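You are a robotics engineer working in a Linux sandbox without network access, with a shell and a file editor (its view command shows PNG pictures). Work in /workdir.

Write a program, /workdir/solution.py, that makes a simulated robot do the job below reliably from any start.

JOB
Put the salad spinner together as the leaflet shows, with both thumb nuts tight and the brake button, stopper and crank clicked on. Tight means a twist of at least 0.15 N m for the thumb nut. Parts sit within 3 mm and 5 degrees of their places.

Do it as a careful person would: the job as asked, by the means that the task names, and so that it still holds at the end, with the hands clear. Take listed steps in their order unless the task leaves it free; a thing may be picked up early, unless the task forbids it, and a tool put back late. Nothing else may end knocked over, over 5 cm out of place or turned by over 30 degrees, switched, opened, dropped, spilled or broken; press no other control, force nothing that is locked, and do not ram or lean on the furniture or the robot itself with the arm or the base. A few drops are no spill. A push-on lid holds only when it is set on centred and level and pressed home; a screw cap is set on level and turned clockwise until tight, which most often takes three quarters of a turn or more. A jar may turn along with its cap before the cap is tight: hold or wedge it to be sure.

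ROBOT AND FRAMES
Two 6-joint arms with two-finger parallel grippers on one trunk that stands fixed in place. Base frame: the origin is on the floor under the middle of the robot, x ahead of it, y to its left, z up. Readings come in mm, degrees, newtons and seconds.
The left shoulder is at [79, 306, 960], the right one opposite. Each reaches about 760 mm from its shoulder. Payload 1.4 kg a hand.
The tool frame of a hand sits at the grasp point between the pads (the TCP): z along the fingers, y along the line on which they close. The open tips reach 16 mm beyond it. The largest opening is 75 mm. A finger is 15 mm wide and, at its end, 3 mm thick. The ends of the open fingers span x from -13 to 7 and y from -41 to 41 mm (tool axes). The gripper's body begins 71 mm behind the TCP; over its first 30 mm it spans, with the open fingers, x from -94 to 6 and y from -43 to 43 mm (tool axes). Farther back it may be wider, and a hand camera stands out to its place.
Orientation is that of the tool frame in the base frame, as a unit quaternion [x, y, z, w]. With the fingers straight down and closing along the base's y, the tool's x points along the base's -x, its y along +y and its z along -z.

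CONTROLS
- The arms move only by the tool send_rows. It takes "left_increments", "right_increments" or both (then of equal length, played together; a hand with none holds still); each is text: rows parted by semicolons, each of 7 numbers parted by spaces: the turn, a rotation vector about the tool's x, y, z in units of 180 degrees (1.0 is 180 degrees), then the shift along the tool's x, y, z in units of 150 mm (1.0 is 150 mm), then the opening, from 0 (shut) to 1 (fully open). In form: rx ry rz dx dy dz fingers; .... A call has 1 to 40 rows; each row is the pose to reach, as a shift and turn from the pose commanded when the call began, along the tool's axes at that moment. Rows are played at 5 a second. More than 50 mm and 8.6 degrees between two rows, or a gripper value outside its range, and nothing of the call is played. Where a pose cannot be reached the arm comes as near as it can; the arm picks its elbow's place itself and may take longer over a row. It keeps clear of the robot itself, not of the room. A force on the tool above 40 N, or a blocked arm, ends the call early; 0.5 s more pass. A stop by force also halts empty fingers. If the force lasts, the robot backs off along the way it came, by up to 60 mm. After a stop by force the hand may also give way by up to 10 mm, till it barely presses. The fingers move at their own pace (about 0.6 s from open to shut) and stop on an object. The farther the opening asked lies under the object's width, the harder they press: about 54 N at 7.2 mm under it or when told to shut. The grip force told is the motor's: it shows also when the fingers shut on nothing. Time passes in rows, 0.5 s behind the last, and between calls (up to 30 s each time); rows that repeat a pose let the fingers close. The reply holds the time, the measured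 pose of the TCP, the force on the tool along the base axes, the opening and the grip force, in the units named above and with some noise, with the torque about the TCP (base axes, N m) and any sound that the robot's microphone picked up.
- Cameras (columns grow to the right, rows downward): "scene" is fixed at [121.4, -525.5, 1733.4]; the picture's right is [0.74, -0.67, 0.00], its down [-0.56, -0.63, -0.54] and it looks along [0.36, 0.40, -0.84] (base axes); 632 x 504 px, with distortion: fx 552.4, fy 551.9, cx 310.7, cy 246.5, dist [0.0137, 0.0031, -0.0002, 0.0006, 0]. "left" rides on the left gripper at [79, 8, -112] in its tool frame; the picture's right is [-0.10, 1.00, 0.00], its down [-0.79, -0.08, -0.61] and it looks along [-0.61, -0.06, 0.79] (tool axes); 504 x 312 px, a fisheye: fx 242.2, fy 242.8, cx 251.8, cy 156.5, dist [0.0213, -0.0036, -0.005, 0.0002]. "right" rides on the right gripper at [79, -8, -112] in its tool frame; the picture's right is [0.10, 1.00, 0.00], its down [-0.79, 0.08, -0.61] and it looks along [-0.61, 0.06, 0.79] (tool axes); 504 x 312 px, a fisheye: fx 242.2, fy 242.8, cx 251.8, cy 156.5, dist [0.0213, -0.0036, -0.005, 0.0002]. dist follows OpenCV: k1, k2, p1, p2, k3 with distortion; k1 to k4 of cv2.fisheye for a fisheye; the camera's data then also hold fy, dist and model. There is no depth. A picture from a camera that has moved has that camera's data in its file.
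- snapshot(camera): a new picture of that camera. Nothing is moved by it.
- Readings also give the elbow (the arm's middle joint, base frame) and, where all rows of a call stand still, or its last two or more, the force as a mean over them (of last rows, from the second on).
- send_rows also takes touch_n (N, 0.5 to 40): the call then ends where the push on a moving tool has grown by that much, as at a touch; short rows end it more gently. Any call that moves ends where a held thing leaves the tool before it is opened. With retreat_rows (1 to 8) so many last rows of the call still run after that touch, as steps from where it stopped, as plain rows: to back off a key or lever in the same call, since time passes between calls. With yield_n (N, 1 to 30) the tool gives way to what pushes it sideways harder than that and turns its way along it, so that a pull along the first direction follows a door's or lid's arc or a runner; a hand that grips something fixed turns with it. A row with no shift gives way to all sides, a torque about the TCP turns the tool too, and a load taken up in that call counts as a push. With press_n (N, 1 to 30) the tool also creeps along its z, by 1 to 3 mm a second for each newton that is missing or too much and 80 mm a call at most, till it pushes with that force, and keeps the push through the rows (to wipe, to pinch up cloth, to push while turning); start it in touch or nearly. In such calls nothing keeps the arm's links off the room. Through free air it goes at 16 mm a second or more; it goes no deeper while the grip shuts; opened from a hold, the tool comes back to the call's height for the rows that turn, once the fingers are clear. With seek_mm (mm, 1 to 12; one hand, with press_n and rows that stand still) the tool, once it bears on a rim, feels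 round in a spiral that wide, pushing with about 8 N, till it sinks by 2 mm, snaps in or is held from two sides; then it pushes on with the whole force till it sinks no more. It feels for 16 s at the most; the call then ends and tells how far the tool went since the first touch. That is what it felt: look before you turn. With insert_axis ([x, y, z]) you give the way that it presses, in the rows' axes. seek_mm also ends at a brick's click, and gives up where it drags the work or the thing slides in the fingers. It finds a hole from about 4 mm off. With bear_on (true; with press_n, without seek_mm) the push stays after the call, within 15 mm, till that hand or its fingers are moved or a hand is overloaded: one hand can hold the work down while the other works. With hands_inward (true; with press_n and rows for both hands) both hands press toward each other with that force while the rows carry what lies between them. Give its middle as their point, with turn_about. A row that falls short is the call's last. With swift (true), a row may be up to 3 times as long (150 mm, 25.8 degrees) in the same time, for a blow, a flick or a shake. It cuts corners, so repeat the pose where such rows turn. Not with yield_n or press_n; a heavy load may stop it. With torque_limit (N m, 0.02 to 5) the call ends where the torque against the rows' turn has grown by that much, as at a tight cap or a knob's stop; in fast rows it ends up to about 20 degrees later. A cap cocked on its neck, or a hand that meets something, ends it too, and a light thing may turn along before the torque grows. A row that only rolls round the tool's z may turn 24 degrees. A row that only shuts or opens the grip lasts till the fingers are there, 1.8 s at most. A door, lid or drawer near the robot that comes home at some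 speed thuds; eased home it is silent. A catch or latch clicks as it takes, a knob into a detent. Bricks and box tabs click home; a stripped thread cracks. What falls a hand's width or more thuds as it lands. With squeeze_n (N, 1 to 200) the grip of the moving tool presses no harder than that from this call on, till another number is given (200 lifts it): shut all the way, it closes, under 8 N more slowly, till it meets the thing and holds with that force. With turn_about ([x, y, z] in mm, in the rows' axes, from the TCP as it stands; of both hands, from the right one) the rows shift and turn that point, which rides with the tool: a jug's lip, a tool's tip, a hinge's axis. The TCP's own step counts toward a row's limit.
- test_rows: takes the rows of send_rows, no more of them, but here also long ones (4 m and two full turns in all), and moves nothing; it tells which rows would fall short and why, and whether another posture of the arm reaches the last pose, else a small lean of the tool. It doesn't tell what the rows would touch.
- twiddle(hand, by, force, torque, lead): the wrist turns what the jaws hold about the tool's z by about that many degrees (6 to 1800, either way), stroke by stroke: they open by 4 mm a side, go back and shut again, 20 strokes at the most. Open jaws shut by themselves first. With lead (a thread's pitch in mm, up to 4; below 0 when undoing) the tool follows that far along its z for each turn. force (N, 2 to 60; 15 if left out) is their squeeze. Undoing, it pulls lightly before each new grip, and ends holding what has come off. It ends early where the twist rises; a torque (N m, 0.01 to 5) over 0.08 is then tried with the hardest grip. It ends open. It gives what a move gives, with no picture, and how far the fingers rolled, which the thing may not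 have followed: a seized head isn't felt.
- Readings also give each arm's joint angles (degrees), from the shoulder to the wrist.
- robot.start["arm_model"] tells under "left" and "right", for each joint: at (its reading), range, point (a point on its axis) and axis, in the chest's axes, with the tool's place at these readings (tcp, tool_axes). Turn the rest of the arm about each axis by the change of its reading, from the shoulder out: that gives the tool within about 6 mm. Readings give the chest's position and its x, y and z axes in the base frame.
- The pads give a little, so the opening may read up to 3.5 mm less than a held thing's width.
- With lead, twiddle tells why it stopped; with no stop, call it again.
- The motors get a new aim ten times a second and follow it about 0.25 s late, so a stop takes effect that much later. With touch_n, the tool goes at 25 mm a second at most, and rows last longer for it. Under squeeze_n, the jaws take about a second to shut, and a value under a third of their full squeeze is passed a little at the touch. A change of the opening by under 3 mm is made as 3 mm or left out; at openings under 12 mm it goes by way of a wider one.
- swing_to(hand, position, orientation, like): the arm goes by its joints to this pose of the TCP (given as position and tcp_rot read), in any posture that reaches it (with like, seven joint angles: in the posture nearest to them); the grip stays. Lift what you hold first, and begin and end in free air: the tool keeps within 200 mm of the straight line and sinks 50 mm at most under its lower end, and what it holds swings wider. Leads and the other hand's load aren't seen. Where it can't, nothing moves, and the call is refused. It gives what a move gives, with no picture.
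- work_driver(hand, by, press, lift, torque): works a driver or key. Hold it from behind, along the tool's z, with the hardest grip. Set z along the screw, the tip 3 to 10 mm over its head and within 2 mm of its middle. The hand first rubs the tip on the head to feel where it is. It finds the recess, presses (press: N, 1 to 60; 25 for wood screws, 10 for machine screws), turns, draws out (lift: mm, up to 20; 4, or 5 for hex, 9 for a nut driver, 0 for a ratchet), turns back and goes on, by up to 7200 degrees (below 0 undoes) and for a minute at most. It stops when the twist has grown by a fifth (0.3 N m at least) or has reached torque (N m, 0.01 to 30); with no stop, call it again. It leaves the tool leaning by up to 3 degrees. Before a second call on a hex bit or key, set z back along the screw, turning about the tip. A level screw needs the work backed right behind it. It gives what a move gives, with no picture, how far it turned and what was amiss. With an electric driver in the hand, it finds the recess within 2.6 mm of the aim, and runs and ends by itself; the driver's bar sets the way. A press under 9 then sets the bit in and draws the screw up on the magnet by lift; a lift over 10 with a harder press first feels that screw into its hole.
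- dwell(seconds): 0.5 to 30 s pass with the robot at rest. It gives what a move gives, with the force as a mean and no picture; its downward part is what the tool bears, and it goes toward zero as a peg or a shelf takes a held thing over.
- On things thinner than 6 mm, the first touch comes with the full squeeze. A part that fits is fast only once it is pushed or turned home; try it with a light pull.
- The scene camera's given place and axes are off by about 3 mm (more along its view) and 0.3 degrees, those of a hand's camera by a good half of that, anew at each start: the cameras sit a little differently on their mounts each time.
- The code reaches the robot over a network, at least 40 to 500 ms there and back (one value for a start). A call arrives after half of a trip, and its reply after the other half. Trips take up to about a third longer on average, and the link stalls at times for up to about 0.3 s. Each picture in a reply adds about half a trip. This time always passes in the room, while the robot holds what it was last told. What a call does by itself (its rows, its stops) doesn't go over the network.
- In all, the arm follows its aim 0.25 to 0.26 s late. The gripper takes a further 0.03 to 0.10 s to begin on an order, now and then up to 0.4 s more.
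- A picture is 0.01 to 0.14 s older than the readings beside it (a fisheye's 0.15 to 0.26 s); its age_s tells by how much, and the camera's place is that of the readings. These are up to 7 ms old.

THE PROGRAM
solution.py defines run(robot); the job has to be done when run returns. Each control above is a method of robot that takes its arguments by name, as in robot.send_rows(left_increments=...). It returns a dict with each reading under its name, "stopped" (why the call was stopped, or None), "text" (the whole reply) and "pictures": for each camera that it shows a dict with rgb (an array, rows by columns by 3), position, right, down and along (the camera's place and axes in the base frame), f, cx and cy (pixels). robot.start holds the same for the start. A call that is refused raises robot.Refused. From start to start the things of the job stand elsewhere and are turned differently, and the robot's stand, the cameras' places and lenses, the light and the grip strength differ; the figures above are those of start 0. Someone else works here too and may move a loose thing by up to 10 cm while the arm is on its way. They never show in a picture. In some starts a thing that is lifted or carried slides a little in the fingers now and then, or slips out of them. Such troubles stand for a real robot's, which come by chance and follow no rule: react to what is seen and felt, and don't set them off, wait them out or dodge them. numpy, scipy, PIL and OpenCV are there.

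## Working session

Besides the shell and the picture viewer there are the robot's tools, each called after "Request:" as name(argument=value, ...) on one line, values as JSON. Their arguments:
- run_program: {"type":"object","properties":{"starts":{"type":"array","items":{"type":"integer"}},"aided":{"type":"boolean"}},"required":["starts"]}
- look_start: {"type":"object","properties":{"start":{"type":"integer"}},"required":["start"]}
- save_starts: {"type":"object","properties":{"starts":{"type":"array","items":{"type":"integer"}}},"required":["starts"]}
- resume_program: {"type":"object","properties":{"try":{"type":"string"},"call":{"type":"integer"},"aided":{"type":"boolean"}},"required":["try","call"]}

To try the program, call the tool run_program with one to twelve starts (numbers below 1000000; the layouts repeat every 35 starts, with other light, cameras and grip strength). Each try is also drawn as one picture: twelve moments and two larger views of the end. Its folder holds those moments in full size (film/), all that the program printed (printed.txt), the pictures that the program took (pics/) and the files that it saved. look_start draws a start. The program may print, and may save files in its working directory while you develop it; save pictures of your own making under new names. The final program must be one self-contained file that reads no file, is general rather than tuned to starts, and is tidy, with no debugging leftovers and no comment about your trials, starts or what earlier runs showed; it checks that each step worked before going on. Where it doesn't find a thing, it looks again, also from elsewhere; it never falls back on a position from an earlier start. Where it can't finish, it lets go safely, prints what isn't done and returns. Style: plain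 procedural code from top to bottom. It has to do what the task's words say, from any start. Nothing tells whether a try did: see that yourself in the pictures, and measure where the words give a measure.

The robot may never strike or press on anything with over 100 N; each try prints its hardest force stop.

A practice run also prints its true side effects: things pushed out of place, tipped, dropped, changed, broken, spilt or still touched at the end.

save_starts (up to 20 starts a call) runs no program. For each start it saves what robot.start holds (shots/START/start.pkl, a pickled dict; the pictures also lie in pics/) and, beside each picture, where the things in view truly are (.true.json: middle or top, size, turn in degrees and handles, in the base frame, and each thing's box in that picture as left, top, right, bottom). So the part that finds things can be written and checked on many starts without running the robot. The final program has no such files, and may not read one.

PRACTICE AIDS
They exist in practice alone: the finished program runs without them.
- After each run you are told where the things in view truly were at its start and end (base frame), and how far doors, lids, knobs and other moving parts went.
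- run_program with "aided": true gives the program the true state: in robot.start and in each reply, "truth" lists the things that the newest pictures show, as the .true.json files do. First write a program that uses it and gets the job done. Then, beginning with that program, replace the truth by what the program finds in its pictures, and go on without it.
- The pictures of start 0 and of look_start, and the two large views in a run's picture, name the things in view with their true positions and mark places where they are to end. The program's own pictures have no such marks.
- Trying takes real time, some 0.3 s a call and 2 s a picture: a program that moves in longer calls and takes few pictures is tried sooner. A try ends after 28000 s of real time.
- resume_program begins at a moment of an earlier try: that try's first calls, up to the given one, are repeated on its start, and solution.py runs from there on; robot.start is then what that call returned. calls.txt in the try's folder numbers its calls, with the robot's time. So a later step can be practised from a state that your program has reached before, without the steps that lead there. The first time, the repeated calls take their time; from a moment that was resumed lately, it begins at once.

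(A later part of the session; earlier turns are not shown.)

```bash
cd /workdir/dev; cat p.py m.py
```

```text
# ---------------------------------------------------------------- the parts

TABLE, TRAY, PEG = 740.0, 744.0, 750.0
WELL, PORT, DRIVE, IDLER, STUDS = (-54.0, 0.0), (36.0, -56.1), (54.0, 0.0), (22.0, 0.0), ((-12.0, 46.0), (-12.0, -46.0))


def mark(radius, height, x=0.0, y=0.0):
    return solid("mark", circle(radius, x, y), height - 1, height, edges="m")


def part(solids, colour, seed, area, levels, marker=None, bulk=None):
    """A model. It is sought as a patch of colour of about that area around seed; marker shows how it is turned."""
    bulk = [piece for piece in solids if piece["edges"] != "m"] if bulk is None else bulk
    return {"solids": solids, "colour": colour, "seed": np.array(seed, float), "area": area, "levels": levels,
            "marker": marker, "bulk": bulk}


FORK = [solid("green", rounded_box(-16.7, 16.7, -98.3, -85.5), 80.8, 90, edges="s"),
        solid("green", rounded_box(9.4, 16.5, -98.5, -89.2), 90, 101, rounded_box(13, 16.6, -98.5, -89.2), "s"),
        solid("green", rounded_box(-16.5, -9.4, -98.5, -89.2), 90, 101, rounded_box(-16.6, -13, -98.5, -89.2), "s")]
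BASKET_WALL = solid("white", circle(58.4), 0, 67, circle(72.4), "s")
PARTS = {
    "bowl": part([solid("green", circle(10.65), 5.8, 10, edges="s"), solid("green", circle(4), 10, 18, edges="s"),
                  mark(56.1, 1.1), mark(64.1, 1.9), mark(85.6, 90.7)] + FORK,
                 "green", (0, 0, 10), 360, [TABLE], ("green", [(x, -92, 88) for x in (-13, -5, 5, 13)]),
                 [solid("hand", circle(70), 0, 91, circle(87), "")] + FORK),
    "basket": part([BASKET_WALL], "white", (0, 0, 36), 11000, [TRAY, TABLE],
                   bulk=[BASKET_WALL, solid("white", circle(11), 60, 95, edges="")]),
    "lid": part([solid("green", circle(87.6), -0.3, 0, edges="s"),
                 solid("white", rounded_box(-9.9, 9.9, -100.1, -83.2), -3.2, 1.1, edges="s"),
                 solid("green", circle(10.8, *WELL), 0, 17.1, edges="o"), mark(6.85, 17.1, *WELL),
                 solid("green", circle(11.35, *PORT), 0, 7.4, edges="o"), mark(8.3, 7.4, *PORT), mark(5, 0)]
                + [solid("steel", circle(2.7, *stud), 0, 15.2, edges="s") for stud in STUDS]
                + [solid("steel", circle(1.9, *pin), 0, 9.9, edges="s") for pin in (DRIVE, IDLER)],
                "green", (0, 0, 0), 17000, [TRAY + 11, TABLE + 11],
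                ("white", [(x, y, 1) for x in (-5, 0, 5) for y in (-96, -90)])),
    "drive gear": part([solid("white", circle(22.7), 0.7, 9.6, edges="s"), solid("white", circle(4.1), 9.6, 31.7, edges="s")],
                       "white", (0, 0, 8), 1500, [PEG, TRAY, TABLE]),
    "idler gear": part([solid("blue", circle(10.05), 0.1, 9.9), mark(2.88, 9.9)], "blue", (0, 0, 5), 340, [PEG, TRAY, TABLE]),
    "pinion": part([solid("yellow", circle(12.3), 0.6, 10), mark(4.1, 10)], "yellow", (0, 0, 5), 470, [PEG, TRAY, TABLE]),
    "cover": part([solid("lime", rounded_box(-25.8, 79.8, -27.8, 27.8, 5.8, 17.4), 1, 17.5, edges="s"),
                   solid("lime", rounded_box(-21.9, -2.1, -56, 56), 1, 4.8, edges="s"), mark(4.87, 17.5, *DRIVE)]
                  + [mark(3.3, 4.8, *stud) for stud in STUDS],
                  "lime", (22, 0, 11), 6300, [TRAY, TABLE],
                  ("lime", [(72, 0, 17), (66, 20, 17), (66, -20, 17), (-6, 50, 5), (-18, 50, 5), (-6, -50, 5), (-18, -50, 5)])),
    "first nut": part([solid("black", circle(12.15), 17.8, 27.7, edges="s"), solid("black", circle(7.15), 1.3, 17.8, edges="s")],
                      "black", (0, 0, 19), 600, [TRAY, TABLE]),
    "spring": part([solid("steel", circle(6.5), 0, 26, edges="")], "steel", (0, 0, 13), 300, [TABLE, TRAY]),
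    "button": part([solid("red", circle(14.05), 1.2, 21.2, edges="s")], "red", (0, 0, 11), 850, [TRAY, TABLE]),
    "stopper": part([solid("orange", circle(10.7), 8, 19.9, edges="s")], "orange", (0, 0, 14), 440, [TRAY, TABLE]),
    "crank": part([solid("white", circle(26.2), 1.2, 12, edges="s"), solid("lime", circle(6.2, 18, 0), 13.4, 34.9, edges="s")],
                  "white", (0, 0, 8), 1800, [TRAY, TABLE], ("lime", [(18, 0, 18), (18, 0, 25), (18, 0, 32)])),
    "left tray": part([solid("brown", rounded_box(-145, 145, -130, 130, 11.5), 0, 11.5, edges="s")], "brown", (0, 0, 4), 0, [TABLE]),
}
PARTS["second nut"], PARTS["right tray"] = PARTS["first nut"], PARTS["left tray"]
LARGE = ("bowl", "basket", "lid", "cover")

# Where each thing at rest was last seen, by name.
THINGS = {}


# ---------------------------------------------------------------- moving the arms

TRAILING = np.array([0.4, 1.1, 1.0, 0.65, 0.7, 0.6])
STIFFNESS = np.radians([80.0, 80.0, 80.0, 10.0, 10.0, 10.0])
SHAKE = np.array([0.4, 1.0, -1.0, 0.5, 0.5, 0.4])
CRUISE = TABLE + 185.0

# An arm's errors: six joint offsets, the shift and turn of its camera, the shoulder's give, and the shift of its
# TCP in a middle posture, where the offsets act by these levers.
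ERROR_SPREAD = np.r_[1.0, 1.0, 1.2, [2.7] * 3, [1.6] * 3, [0.2] * 3, 0.05, [2.5] * 3]
LEVERS = jacobian("left", solve_joints("left", pose([400, 300, 850], DOWN)))[:3]
ARMS = {}


class Trouble(Exception):
    """A step went otherwise than planned."""


def new_arm():
    return {"errors": np.zeros(16), "command": None, "opening": 1.0, "reply": None, "held": None, "calibrated": False}


def joint_errors(errors, q):
    load = 8.4 * math.sin(math.radians(q[1])) + 3.5 * math.sin(math.radians(q[1] + q[2] + 76)) - 6.0
    return errors[:6] + np.array([0, (0.06 + errors[12]) * load, 0, 0, 0, 0])


def true_tool(hand, q, errors=None):
    errors = ARMS[hand]["errors"] if errors is None else errors
    return shifted(forward(hand, q + joint_errors(errors, q)), errors[13:] - LEVERS @ errors[:6])


def joints_for(hand, T):
    """The joint readings that truly put the TCP at T, or None where they would be near a limit."""
    errors = ARMS[hand]["errors"]
    q = solve_joints(hand, shifted(T, LEVERS @ errors[:6] - errors[13:]))
    if q is None:
        return None
    q = q - joint_errors(errors, q)
    return q if np.all(q > JOINT_LOW + 2) and np.all(q < JOINT_HIGH - 2) and q[2] > -66 else None


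def read_joints(hand):
    return joints_of(ARMS[hand]["reply"], hand)


def aim(hand):
    return true_tool(hand, ARMS[hand]["command"])


def rows_text(steps, opening):
    return "; ".join(" ".join("%.7f" % v for v in (*turn_vector(D[:3, :3]) / 180, *D[:3, 3] / 150, opening)) for D in steps)


def play(robot, hand, rows, **options):
    """Runs the arm through rows of joint angles."""
    arm = ARMS[hand]
    fine = [arm["command"]]
    for q in rows:
        step = difference(forward(hand, q), forward(hand, fine[-1]))
        count = int(max(np.linalg.norm(step[:3]) / 44, np.linalg.norm(step[3:]) / 7.6)) + 1
        fine += list(np.linspace(fine[-1], q, count + 1)[1:])
    for first in range(1, len(fine), 40):
        origin, batch = inverse(forward(hand, arm["command"])), fine[first:first + 40]
        text = rows_text([origin @ forward(hand, q) for q in batch], arm["opening"])
        arm["reply"] = robot.send_rows(**{hand + "_increments": text}, **options)
        arm["command"] = batch[-1]
        robot.note(cmd=arm["command"], hand=hand)  #D
        if arm["reply"]["stopped"]:
            arm["command"] = None
            raise Trouble("the %s arm was stopped: %s" % (hand, arm["reply"]["stopped"]))


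def swing(robot, hand, q):
    """Goes to joint angles from any commanded pose."""
    T = forward(hand, q)
    ARMS[hand]["reply"] = reply = robot.swing_to(hand=hand, position=T[:3, 3].tolist(),
                                                 orientation=Rotation.from_matrix(T[:3, :3]).as_quat().tolist())
    if reply["stopped"]:
        raise Trouble("the %s arm was stopped: %s" % (hand, reply["stopped"]))
    ARMS[hand]["command"] = q


def straight(hand, A, B):
    """Joint angles along the straight way from one pose of the TCP to another."""
    step = difference(B, A)
    count = int(max(np.linalg.norm(step[:3]) / 15, np.linalg.norm(step[3:]) / 5)) + 1
    way = [joints_for(hand, nudged(A, step * (k + 1) / count)) for k in range(count)]
    if way[-1] is None:
        raise Trouble("the %s arm can't reach its aim" % hand)
    return [q for q in way if q is not None]


def paced(hand, way, pace=32.0):
    """Rows along a way of joint angles that starts at the commanded ones, easing in and out."""
    way = np.array([ARMS[hand]["command"]] + list(way))
    steps = [difference(forward(hand, b), forward(hand, a)) for a, b in zip(way, way[1:])]
    marks = np.cumsum([0] + [1e-6 + max(np.linalg.norm(s[:3]), 5 * np.linalg.norm(s[3:])) / pace for s in steps])
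    count = int(marks[-1]) + 3
    speed = np.minimum(np.minimum(np.arange(1, count + 1), np.arange(count, 0, -1)), 3)
    return [np.array([np.interp(s, marks, angles) for angles in way.T]) for s in np.cumsum(speed) / speed.sum() * marks[-1]]


def raised(hand, T, height):
    """T brought up to a height, and toward the arm's base as far as the reach there asks for."""
    T = shifted(T, UP * max(0.0, height - T[2, 3]))
    inward = rot("z", bearing(ARM_BASE[hand] - T[:3, 3]))[:, 0]
    return next((P for P in (shifted(T, inward * pull) for pull in range(0, 120, 8)) if joints_for(hand, P) is not None), T)


def way_over(hand, T, height):
    """Up to a height, across, and down to T."""
    here = aim(hand)
    up, over = raised(hand, here, height), raised(hand, T, height)
    rise = straight(hand, here, up) if up[2, 3] > here[2, 3] else [ARMS[hand]["command"]]
    return rise + list(np.linspace(rise[-1], straight(hand, over, over)[0], 9)[1:]) + straight(hand, over, T)


def settling(q, size=2.5, count=18):
    """Rows that shake the joints ever less about q, so that friction leaves them close to it."""
    return [q + SHAKE * size * (1 - k / count) * (-1) ** k * (1 if k else 0.5) for k in range(count)] + [q]


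def travel(robot, hand, T, height=CRUISE, settle=False):
    rows = paced(hand, way_over(hand, T, height))
    play(robot, hand, rows + (settling(rows[-1]) if settle else rows[-1:]) + rows[-1:])


def move(robot, hand, T, pace=20.0, settle=False):
    rows = paced(hand, straight(hand, aim(hand), T), pace)
    play(robot, hand, rows + (settling(rows[-1]) if settle else rows[-1:]) + rows[-1:])


def set_fingers(robot, hand, width, rows=4, **options):
    ARMS[hand]["opening"] = min(1.0, width / 75.0)
    play(robot, hand, [ARMS[hand]["command"]] * rows, **options)
    return ARMS[hand]["reply"][hand + "_finger_gap"]


def rest_pose(hand):
    return pose([270.0, ARM_BASE[hand][1] * 1.25, TABLE + 250], DOWN)
```

```bash
cd /workdir/dev; cat v.py g.py j1.py r1.py dbg.py mk.sh
```

```text
# ---------------------------------------------------------------- looking

def camera_mount(side):
    u, _, vt = np.linalg.svd([[side * 0.0975, -0.7868, -0.6094], [0.9952, side * 0.077, side * 0.06], [0, -0.6123, 0.7906]])
    return pose([79.0, -7.9 * side, -112.3], u @ vt)


MOUNT = {"left": camera_mount(-1), "right": camera_mount(1)}


def true_mount(hand, errors=None):
    return nudged(np.eye(4), (ARMS[hand]["errors"] if errors is None else errors)[6:12]) @ MOUNT[hand]


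def pose_view(view):
    """Sets the view's camera and the gripper in front of it by what is known of the arm's errors."""
    hand = view["side"]
    view["tool"] = true_tool(hand, view["joints"])
    view["camera"] = view["tool"] @ true_mount(hand)
    tool = inverse(true_mount(hand))
    view["hand"] = [(FINGERS[s], tool @ pose([0, s * view["gap"] / 2, 0])) for s in (-1, 1)] + [(PALM, tool)]
    return view


def look(robot, hand):
    picture = robot.snapshot(camera=hand)["pictures"][hand]
    joints = solve_joints(hand, camera_pose(picture) @ inverse(MOUNT[hand]))
    return pose_view({"picture": picture, "image": balanced(picture["rgb"]), "side": hand,
                      "joints": read_joints(hand) if joints is None else joints,
                      "gap": ARMS[hand]["reply"][hand + "_finger_gap"]})


def pixel_lines(view):
    """For each pixel: its sight line in the base's axes, and whether the gripper leaves it free."""
    if "free" not in view:
        height, width = view["image"].shape[:2]
        view["lines"] = sight_lines(view["picture"], np.stack(np.meshgrid(np.arange(width), np.arange(height)), -1))
        coarse = view["lines"][1::3, 1::3]
        hidden = (first_hits(view["hand"], coarse.reshape(-1, 3))[2] >= 0).reshape(coarse.shape[:2])
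        hidden = cv2.resize(ndimage.binary_dilation(hidden).astype(np.uint8), (width, height), interpolation=cv2.INTER_NEAREST)
        view["free"] = (hidden == 0) & (view["lines"][..., 2] > 0.5)
    return view["lines"] @ view["camera"][:3, :3].T, view["free"]


def colour_map(view, colour):
    if colour not in view:
        view[colour] = (likeness(colour, cv2.GaussianBlur(view["image"], (0, 0), 0.8)) * pixel_lines(view)[1]).astype(np.float32)
    return view[colour]


def map_at(view, values, points):
    """A map of the picture, read at points of the room; zero outside the picture."""
    pixels = project(view["picture"], apply(inverse(view["camera"]), points))
    return ndimage.map_coordinates(values, [pixels[..., 1], pixels[..., 0]], order=1)


def patches(view, colour, height):
    """Patches of a colour: where each would lie at that height, and its area as the camera faces it."""
    lines, _ = pixel_lines(view)
    mask = (colour_map(view, colour) > 0.5) & (lines[..., 2] < -0.3)
    labels, count = ndimage.label(mask)
    reach = (height - view["camera"][2, 3]) / lines[mask][:, 2]
    points, areas = view["camera"][:3, 3] + reach[:, None] * lines[mask], (reach / view["picture"]["f"]) ** 2
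    total = np.bincount(labels[mask], areas, count + 1)[1:]
    middles = np.column_stack([np.bincount(labels[mask], areas * points[:, k], count + 1)[1:] for k in range(3)])
    return list(zip(middles / np.maximum(total, 1e-9)[:, None], total))


def hiding(view, name):
    """The other things that may hide the named one, with their poses in the camera's axes."""
    eye, held = inverse(view["camera"]), ARMS[view["side"]]["held"]
    inside = name in THINGS and "bowl" in THINGS and np.linalg.norm((THINGS[name] - THINGS["bowl"])[:2, 3]) < 80
    others = [(FORK if other == "bowl" and inside else PARTS[other]["bulk"], eye @ T) for other, T in THINGS.items()
              if other != name and "tray" not in other]
    return others + ([(PARTS[held[0]]["bulk"], eye @ view["tool"] @ held[1])] if held and held[0] != name else [])


def sighting(view, name, guess, spread, reaches=(10, 6, 3, 2, 2)):
    """Fits one thing near a guess: its pose, the covariance of that, and how well the picture bears it out."""
    eye = inverse(view["camera"])
    x, covariance, quality = fit(view, PARTS[name]["solids"], lambda x: eye @ nudged(guess, x), spread, reaches, hiding(view, name))
    robot_debug(view, name, quality)  #D
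    return {"pose": nudged(guess, x), "covariance": covariance, "quality": quality, "view": view, "name": name}


def leeway(view, name, shift):
    """How far a fit may take a thing from its guess."""
    if not ARMS[view["side"]]["calibrated"]:
        return [25, 25, 20, 5, 5, 12 if PARTS[name]["marker"] else 0.01]
    return [shift, shift, 5] + [1.0 if name in LARGE else 0.3] * 2 + [8 if PARTS[name]["marker"] else 0.01]


def turned_guesses(view, name, point):
    """The likeliest poses of a thing whose patch of colour lies at point."""
    model = PARTS[name]
    if not model["marker"]:
        return [pose(point - model["seed"])]
    colour, spots = model["marker"]
    slack = np.linspace(-16, 16, 9) * (name in LARGE) * (0.5 if name == "bowl" and ARMS[view["side"]]["calibrated"] else 1)
    shifts = np.array([(x, y, 0) for x in slack for y in slack])
    turns = np.arange(0, 360, 4)
    points = np.array([(spots - model["seed"]) @ rot("z", turn).T for turn in turns])[:, None] + shifts[None, :, None] + point
    scores = map_at(view, colour_map(view, colour), points).mean(2)
    beside = round(600 / np.linalg.norm(spots - model["seed"], axis=1).mean())
    scores -= 0.4 * (np.roll(scores, beside, 0) + np.roll(scores, -beside, 0))
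    scores *= 1 - np.linalg.norm(shifts, axis=1) / 80
    best = scores.max(1)
    peaks = np.flatnonzero((best == ndimage.maximum_filter1d(best, 11, mode="wrap")) & (best > max(0.3, 0.6 * best.max())))
    return [pose(point + shifts[scores[k].argmax()], rot("z", turns[k])) @ pose(-model["seed"])
            for k in sorted(peaks, key=lambda k: -best[k])[:3]]


def search_picture(view, name):
    """All sightings of a thing that a picture offers, the best first."""
    model, found = PARTS[name], []
    for point, area in patches(view, model["colour"], model["levels"][0] + model["seed"][2]):
        distance = np.linalg.norm(point - view["camera"][:3, 3])
        if 0.35 < area / model["area"] < 2.0 and distance < (560 if name in LARGE else 420) and 170 < point[0] < 760:
            for guess in turned_guesses(view, name, point):
                seen = sighting(view, name, guess, leeway(view, name, 12), (20, 14, 9, 5, 3, 2, 2) if name in LARGE else (6, 4, 3, 2, 2))
                if seen["quality"] > 0.6:
                    found.append(seen)
    return sorted(found, key=lambda seen: -seen["quality"])


def marker_shows(seen):
    if not PARTS[seen["name"]]["marker"]:
        return True
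    colour, spots = PARTS[seen["name"]]["marker"]
    return map_at(seen["view"], colour_map(seen["view"], colour), apply(seen["pose"], spots)).mean() > 0.3


def sight(view, name, shift=6.0):
    """A sighting of a thing: where it was, else anywhere in the picture. None where it doesn't show."""
    found = []
    if name in THINGS:
        reaches = (10, 6, 3, 2, 2) if ARMS[view["side"]]["calibrated"] else (20, 14, 9, 5, 3, 2, 2)
        found.append(sighting(view, name, THINGS[name], leeway(view, name, shift), reaches))
        if found[0]["quality"] > 0.65 and marker_shows(found[0]):
            return found[0]
    kin = [T for other, T in THINGS.items() if other != name and PARTS[other]["colour"] == PARTS[name]["colour"]
           and 0.4 < PARTS[other]["area"] / PARTS[name]["area"] < 2.5]
    found += [seen for seen in search_picture(view, name) if all(np.linalg.norm((seen["pose"] - T)[:2, 3]) > 20 for T in kin)]
    return max((seen for seen in found if seen["quality"] > 0.6), key=lambda seen: seen["quality"], default=None)


def upright(T, height=None):
    return pose(T[:3, 3] if height is None else np.r_[T[:2, 3], height], rot("z", bearing(T[:3, 0])))


# ---------------------------------------------------------------- finding the arms' errors

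def placed(seen, errors=None):
    """Where a sighting puts its thing, given the arm's errors."""
    hand = seen["view"]["side"]
    return true_tool(hand, seen["view"]["joints"], errors) @ true_mount(hand, errors) @ seen["in camera"]


def spells_of_rest(sightings, jump):
    """Groups the sightings of each thing; a new group begins where the thing seems to have been moved."""
    groups = []
    for name in sorted({seen["name"] for seen in sightings}):
        last = None
        for seen in [seen for seen in sightings if seen["name"] == name]:
            point = placed(seen)[:2, 3]
            if last is None or np.linalg.norm(point - last) > jump:
                groups.append([])
            groups[-1].append(seen)
            last = point
    return groups


def calibrate(sightings):
    """Finds the errors of both arms from sightings of large things that stand level at known heights."""
    for jump, scale in ((math.inf, 8.0), (40.0, 5.0), (14.0, 3.0), (10.0, 3.0)):
        groups = spells_of_rest(sightings, jump)
        errors = np.r_[ARMS["left"]["errors"], ARMS["right"]["errors"], np.zeros(3 * len(groups))]
        firmness = np.r_[ERROR_SPREAD, ERROR_SPREAD, np.full(3 * len(groups), 100.0)] ** -2
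        information, gradient = np.diag(firmness), firmness * errors
        for k, group in enumerate(groups):
            name, poses = group[0]["name"], [placed(seen) for seen in group]
            THINGS[name] = upright(pose(np.median([T[:3, 3] for T in poses], 0), np.median([T[:3, :3] for T in poses], 0)),
                                   PARTS[name]["levels"][0])
            for seen, T in zip(group, poses):
                hand, kept = seen["view"]["side"], 6 if PARTS[name]["marker"] else 5
                noise = seen["covariance"] + np.diag([0.7, 0.7, 0.7, 0.15, 0.15, 0.15]) ** 2
                whiten = np.linalg.inv(np.linalg.cholesky(noise[:kept, :kept]))
                slopes, first = np.zeros((6, len(errors))), 0 if hand == "left" else 16
                slopes[:, first:first + 16] = np.column_stack(
                    [difference(placed(seen, ARMS[hand]["errors"] + 0.01 * unit), T) / 0.01 for unit in np.eye(16)])
                slopes[[0, 1, 5], 32 + 3 * k + np.arange(3)] = -1
                error, slopes = whiten @ difference(T, THINGS[name])[:kept], whiten @ slopes[:kept]
                seen["misfit"] = np.linalg.norm(error)
                trust = 1 / (1 + (seen["misfit"] / scale) ** 2)
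                information, gradient = information + trust * slopes.T @ slopes, gradient + trust * slopes.T @ error
        errors = errors - np.linalg.solve(information, gradient)
        ARMS["left"]["errors"], ARMS["right"]["errors"] = errors[:16], errors[16:32]


# ---------------------------------------------------------------- choosing poses

def surface_points(corners, spacing):
    """Points along all lines between the corners of a convex piece that lie on its surface."""
    corners = np.array(corners, float)
    pairs = {tuple(sorted((face[k], face[k - 1]))) for face in ConvexHull(corners).simplices for k in range(3)}
    return np.vstack([np.linspace(corners[a], corners[b], int(np.linalg.norm(corners[a] - corners[b]) / spacing) + 2) for a, b in pairs])


FINGER_POINTS = np.vstack([
    surface_points([(7, 0, 16), (7, 3, 16), (-4, 0, 16), (-4, 3, 16), (9, 0, -4), (9, 7, -4), (-24, 0, -4), (-24, 5, -4)], 5),
    surface_points([(9, 0, -4), (9, 7, -4), (-24, 0, -4), (10, 24, -53), (10, 24, -70), (-94, 0, -70), (-94, 12, -70)], 12)])
BODY_POINTS = np.vstack([surface_points([(x, y, z) for x in (-94, 10) for y in (-46, 46) for z in (-71, -130)], 15),
                         surface_points([(x, y, z) for x in (10, 105) for y in (-30, 30) for z in (-92, -135)], 15)])


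def clearance(T, width, ignored=()):
    """How far the hand at T, opened so wide, stays from all known things; its upper parts count as 8 mm nearer."""
    finger = FINGER_POINTS + (0, width / 2, 0)
    points = np.vstack([finger, finger * (1, -1, 1), BODY_POINTS])
    margins = np.clip(-points[:, 2] / 6, 0, 8)
    points = apply(T, points)
    least = min(30.0, (points[:, 2] - margins)[margins > 0].min() - TRAY)
    for name, place in THINGS.items():
        if name not in ignored and "tray" not in name:
            local = apply(inverse(place), points)
            for piece in PARTS[name]["bulk"]:
                near = np.all((local > piece["corners"].min(0) - 38) & (local < piece["corners"].max(0) + 38), 1)
                if near.any():
                    least = min(least, ((local[near] @ piece["normals"].T - piece["offsets"]).max(1) - margins[near]).min())
    return least


def strain(hand, T):
    """A cost that grows as the arm nears its limits; infinite beyond them."""
    q = joints_for(hand, T)
    if q is None:
        return math.inf
    room = np.minimum(q - JOINT_LOW, JOINT_HIGH - q)
    return (max(0.0, -35 - q[2]) / 10) ** 2 + np.sum((np.maximum(0, 20 - room) / 8) ** 2) + (q[4] / 40) ** 2 + (q[5] / 90) ** 2


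def in_plain_view(eye, point, ignored):
    line = (point - eye) / np.linalg.norm(point - eye)
    scene = [(PARTS[name]["bulk"], shifted(T, -eye)) for name, T in THINGS.items() if name not in ignored]
    return first_hits(scene, line[None])[0][0] > np.linalg.norm(point - eye) - 25


def viewpoint(hand, point, turn=0.0, tilt=10.0, distance=220.0, ignored=()):
    """A pose of the hand that shows point above the fingers: turned so far from the arm's own way, if it can be."""
    ahead, choices = bearing(point - ARM_BASE[hand]), []
    for more_turn in (0, -15, 15, -30, 30, -50, 50, -75, 75):
        for lean in range(-10, 45, 10):
            axes = hand_axes(ahead + turn + more_turn, lean)
            for rise in (15, 21, 27):
                for farther in (0, 30, 60, 100, 150):
                    eye = point - axes @ rot("y", -rise) @ UP * (distance + farther)
                    T = pose(eye - axes @ MOUNT[hand][:3, 3], axes)
                    cost = (more_turn / 15) ** 2 + ((lean - tilt) / 12) ** 2 + ((rise - 19) / 6) ** 2 + (farther / 35) ** 2
                    choices.append((cost + strain(hand, T) / 2 if T[0, 3] > 190 else math.inf, len(choices), T, eye))
    for cost, _, T, eye in sorted(choices):
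        if cost < math.inf and T[2, 3] > TABLE + 55:
            if clearance(T, 75) > 18 and in_plain_view(eye, point, ignored):
                return T
    raise Trouble("the %s hand finds no place to look from" % hand)


def go(robot, hand, T, settle=False):
    """Travels to T by the lowest way that is clear."""
    height = CRUISE
    if ARMS[hand]["held"] is None:
        width, least = 75 * ARMS[hand]["opening"], min(aim(hand)[2, 3], T[2, 3])
        needed = min(15.0, clearance(aim(hand), width) - 1, clearance(T, width) - 1)
        height = next((level for level in np.arange(least, CRUISE, 35.0)
                       if all(clearance(true_tool(hand, q), width) > needed for q in way_over(hand, T, level))), CRUISE)
    travel(robot, hand, T, height, settle)


# ---------------------------------------------------------------- the survey

SIDE = {"left": ("cover", "basket", "drive gear", "idler gear", "pinion"),
        "right": ("lid", "crank", "button", "stopper", "first nut", "second nut")}


def outlooks(hand):
    """Poses high over the table that between them show all of it on this hand's side."""
    poses = []
    for inward, radius, height, tilt in ((0, 310, 260, 5), (38, 380, 250, 10), (33, 520, 230, 30), (0, 450, 230, 20),
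                                         (0, 230, 220, -10), (50, 290, 210, -10), (-28, 350, 230, 10)):
        heading = -inward * np.sign(ARM_BASE[hand][1])
        point = np.r_[ARM_BASE[hand][:2], TABLE + height] + radius * rot("z", heading)[:, 0]
        poses.append(raised(hand, pose(point, hand_axes(heading, tilt)), 0))
    return poses


def note_large_things(view, sightings):
    """Adds what a picture shows of the large things to the sightings, and calibrates the arms by them."""
    for name in ["bowl"] + [name for name in SIDE[view["side"]] if name in LARGE]:
        seen = sight(view, name)
        if seen and np.sqrt(np.diag(seen["covariance"])[:5]).max() < 3:
            seen["in camera"] = inverse(view["camera"]) @ seen["pose"]
            sightings.append(seen)
    if sightings:
        calibrate(sightings)


def survey(robot, hand, sightings):
    """Finds the large things on one side and learns the arm's errors by looking at them from several ways."""
    views, main = [], SIDE[hand][0]
    for T in outlooks(hand):
        if len(views) < 3 or main not in THINGS or "bowl" not in THINGS:
            travel(robot, hand, T)
            views.append(look(robot, hand))
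            note_large_things(views[-1], sightings)
    if main not in THINGS or "bowl" not in THINGS:
        raise Trouble("the %s or the bowl wasn't found" % main)
    side = np.sign(ARM_BASE[hand][1])
    for name, turn, tilt, distance in (("bowl", 0, 10, 300), ("bowl", 50, 0, 280), ("bowl", -40, 25, 260), (main, -55, 0, 250),
                                       (main, 0, 30, 200), (main, 55, 10, 220), (main, 0, -10, 260)):
        point = apply(THINGS[name], PARTS[name]["seed"]) + UP * (30 if name == "bowl" else 0)
        T = viewpoint(hand, point, turn * side, tilt, distance, [name])
        travel(robot, hand, raised(hand, T, TABLE + 140), TABLE + 140)
        views.append(look(robot, hand))
        note_large_things(views[-1], sightings)
    ARMS[hand]["calibrated"] = True
    travel(robot, hand, rest_pose(hand))
    return views


def start_arms(robot):
    for hand in ("left", "right"):
        ARMS[hand] = new_arm()
        ARMS[hand]["reply"] = robot.start
    for hand in ARMS:
        swing(robot, hand, joints_for(hand, rest_pose(hand)))
def run(robot):
    robot = Rec(robot)
    try:
        start_arms(robot)
        sightings = []
        views = survey(robot, "right", sightings) + survey(robot, "left", sightings)
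        print('misfit',' '.join('%s%.0f'%(s['name'][:2],s['misfit']) for s in sightings)); [print(a['errors'].round(1)) for a in ARMS.values()]
        versus(robot); robot.mark('survey')
    except Exception:
        print(traceback.format_exc()[-700:])
    finish(robot)
import pickle, time, copy, traceback, base64, zlib
np.set_printoptions(precision=2, suppress=True, linewidth=200, legacy='1.25')
class Rec:
    """development wrapper: logs every call"""
    def __init__(s,robot):
        s.r=robot; s.Refused=robot.Refused; s.start=robot.start; s.log=[dict(name='start',args={},reply=robot.start)]; s.truth={}; s.take(robot.start)
    def take(s,rep):
        for t in rep.get('truth',[]):
            n=t['name']
            if n=='thumb nut':
                old=[k for k in ('nutA','nutB') if k in s.truth]
                d=[np.linalg.norm(np.array(s.truth[k]['centre'])-t['centre']) for k in old]
                n=old[int(np.argmin(d))] if old and (len(old)==2 or min(d)<30) else ('nutA','nutB')[len(old)]
            s.truth[n]=t
    def __getattr__(s,n):
        f=getattr(s.r,n)
        def g(**k):
            rep=f(**k); s.log.append(dict(name=n,args=k,reply=rep)); s.take(rep); return rep
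        return g
    def note(s,**k): s.log[-1].setdefault('note',{}).update(k)
    def mark(s,tag):
        s.note(state=copy.deepcopy({k:globals()[k] for k in STATE_NAMES}),tag=tag); print('==',tag,'call',len(s.log)-1,'t',max((a['reply'] or {}).get('time',0) for a in ARMS.values()))
    def save(s):
        if not getattr(builtins,'REPLAY',False): pickle.dump(s.log,open('log.pkl','wb'))
STATE_NAMES=['ARMS','THINGS']
DEBUG=[]
def robot_debug(view,name,quality):
    if DEBUG: DEBUG[0](view,name,quality)
TRUE_NAMES={'bowl':'spinner bowl','basket':'spinner basket','lid':'spinner lid','pinion':'yellow pinion','idler gear':'blue idler gear','drive gear':'white drive gear','cover':'gear cover','spring':'brake spring','crank':'crank wheel','button':'brake button','stopper':'rinse stopper','left tray':'first spinner tray','right tray':'second spinner tray'}
CENTRES={'bowl':(0,-6.3,0),'lid':(0,-6.3,-11),'cover':(27,0,0)}
def versus(robot,names=None):
    out=[]
    for n,T in THINGS.items():
        if names and n not in names: continue
        c=apply(T,CENTRES.get(n,(0,0,0)))
        C=[robot.truth[k] for k in ([TRUE_NAMES[n]] if n in TRUE_NAMES else ['nutA','nutB']) if k in robot.truth]
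        if not C: out.append(n+' ?'); continue
        t=min(C,key=lambda t:np.linalg.norm(np.array(t['centre'])-c))
        out.append('%s %s%s'%(n,(c-np.r_[t['centre'][:2],t['foot_top_z'][0]]).round(1),' y%.1f'%wrap(bearing(T[:3,0])-t.get('yaw',0)) if PARTS[n]['marker'] or 'tray' in n else ''))
    print('vs truth:','; '.join(out))
import builtins,sys
OUT=[]
def print(*a,**k):
    OUT.append(' '.join(str(x) for x in a))
    if getattr(builtins,'ECHO',False): builtins.print(*a)
def finish(robot):
    robot.save()
    if not getattr(builtins,'REPLAY',False): open('out.txt','w').write('\n'.join(OUT)+'\n')
    builtins.print('\n'.join(l[:300] for l in OUT[-1:]))
#!/bin/bash
# usage: mk.sh files... ; concatenates dev sources into solution.py
cd /workdir/dev; cat k.py c.py s.py f.py p.py m.py v.py g.py j*.py dbg.py "$@" > ../solution.py; python3 -m py_compile ../solution.py
```

```bash
cd /workdir; cat dev/sol.py dev/pics.py dev/t16.py; ls runs | tail -30; ls shots | head -40
```

```text
import os,sys
D=os.path.dirname(os.path.abspath(__file__))
import glob
for f in ['k.py','c.py','s.py','f.py','p.py','m.py','v.py','g.py']+sorted(os.path.basename(x) for x in glob.glob(D+'/j*.py'))+['dbg.py']:
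    exec(compile(open(D+'/'+f).read(),f,'exec'))
del print
for h in ('left','right'): ARMS[h]=new_arm()
_s=open(D+'/lib.py').read(); exec(_s[_s.index('def draw'):_s.index('def rectify')])
builtins.REPLAY=True
class Replay:
    class Refused(Exception): pass
    def __init__(s,path,first=0):
        s.log=pickle.load(open(glob.glob('/workdir/runs/'+path)[0]+'/log.pkl','rb')); s.i=first; s.start=s.log[first]['reply']
    def __getattr__(s,n):
        def f(**k):
            s.i+=1
            if s.i>=len(s.log) or s.log[s.i]['name']!=n: raise EOFError('replay diverged at %d: %s'%(s.i,n))
            return s.log[s.i]['reply']
        return f
def reset():
    THINGS.clear()
    for h in ('left','right'): ARMS[h]=new_arm()
def logged_views(log):
    """all views of a log, posed by the present calibration"""
    V=[]; gap={}
    for i,e in enumerate(log):
        for h in ARMS: gap[h]=e['reply'].get(h+'_finger_gap',gap.get(h))
        if e['name']=='snapshot':
            h=e['args']['camera']; p=e['reply']['pictures'][h]
            V.append(pose_view(dict(picture=p,image=balanced(p['rgb']),side=h,joints=solve_joints(h,camera_pose(p)@inverse(MOUNT[h])),gap=gap[h],call=i,truth=e['reply'].get('truth'))))
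    return V
def true_pose(robot,n):
    t=robot.truth[TRUE_NAMES[n]]; R=rot('z',t['yaw']); return pose(np.r_[t['centre'][:2],t['foot_top_z'][0]],R)@pose(-np.array(CENTRES.get(n,(0,0,0)),float))
import sys,glob,cv2,numpy as np
d=glob.glob('/workdir/runs/'+sys.argv[1]+'*')[0]; sel=eval(sys.argv[2]); cols=int(sys.argv[3]) if len(sys.argv)>3 else 3
F=sorted(f for f in glob.glob(d+'/pics/*.png') if not f.split('/')[-1].startswith('000'))
F=F[sel] if isinstance(sel,slice) else [f for f in F if int(f.split('/')[-1].split('_')[0]) in sel]
box=eval(sys.argv[4]) if len(sys.argv)>4 else (0,0,504,240,1)
I=[]
for f in F:
    im=cv2.imread(f)[box[1]:box[3],box[0]:box[2]][::-1,::-1].copy(); im=cv2.resize(im,None,fx=box[4],fy=box[4],interpolation=cv2.INTER_CUBIC); cv2.putText(im,f.split('/')[-1][:5],(2,12),0,.45,(0,255,255)); I.append(im)
while len(I)%cols: I.append(I[0]*0)
cv2.imwrite('/tmp/a.png',np.vstack([np.hstack(I[i:i+cols]) for i in range(0,len(I),cols)]))
from sol import *
ALL={}; I=[]
for st in (0,31,6,18,26,10):
    reset(); robot=Rec(Replay('011_start%d'%st)); start_arms(robot); S=[]
    V=survey(robot,'right',S)+survey(robot,'left',S); versus(robot); print('   ',' '.join('%s%.0f'%(s['name'][:2],s['misfit']) for s in S))
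    V=[pose_view({k:v[k] for k in('picture','image','side','joints','gap')}) for v in V]
    ALL[st]=copy.deepcopy((ARMS,THINGS,V,robot.truth))
    Y,X=np.meshgrid(np.arange(300,-620,-2.5),np.arange(760,160,-2.5)); P=np.stack([X,Y,X*0+742],-1); L=[]
    for v in V:
        ok=map_at(v,pixel_lines(v)[1].astype('f'),P)>.9
        ok&=np.linalg.norm(P-v['camera'][:3,3],axis=2)<520
        L.append(np.where(ok[...,None],np.stack([map_at(v,v['image'][...,k],P) for k in range(3)],-1),np.nan))
    L=np.array(L); lg=np.log(L+8); im=np.nan_to_num(np.nanmedian(L,0)); u=np.nan_to_num(np.nanmedian(lg[...,0]+lg[...,2]-2*lg[...,1],0))
    I+=[np.clip(im,0,255).astype(np.uint8),np.repeat(np.clip(128+u*300,0,255).astype(np.uint8)[...,None],3,2)]
sheet(I,4); pickle.dump(ALL,open('survey.pkl','wb'))
003_start4
004_start17
005_start17
006_start17
007_start17
008_start0
008_start17
008_start31
009_start0
009_start17
009_start31
010_start0
010_start31
011_start0
011_start10
011_start18
011_start26
011_start31
011_start6
0
1
10
11
12
13
14
15
16
17
18
19
2
20
21
22
23
24
25
26
27
28
29
3
30
31
32
33
34
35
36
37
38
39
4
5
6
7
8
9
```

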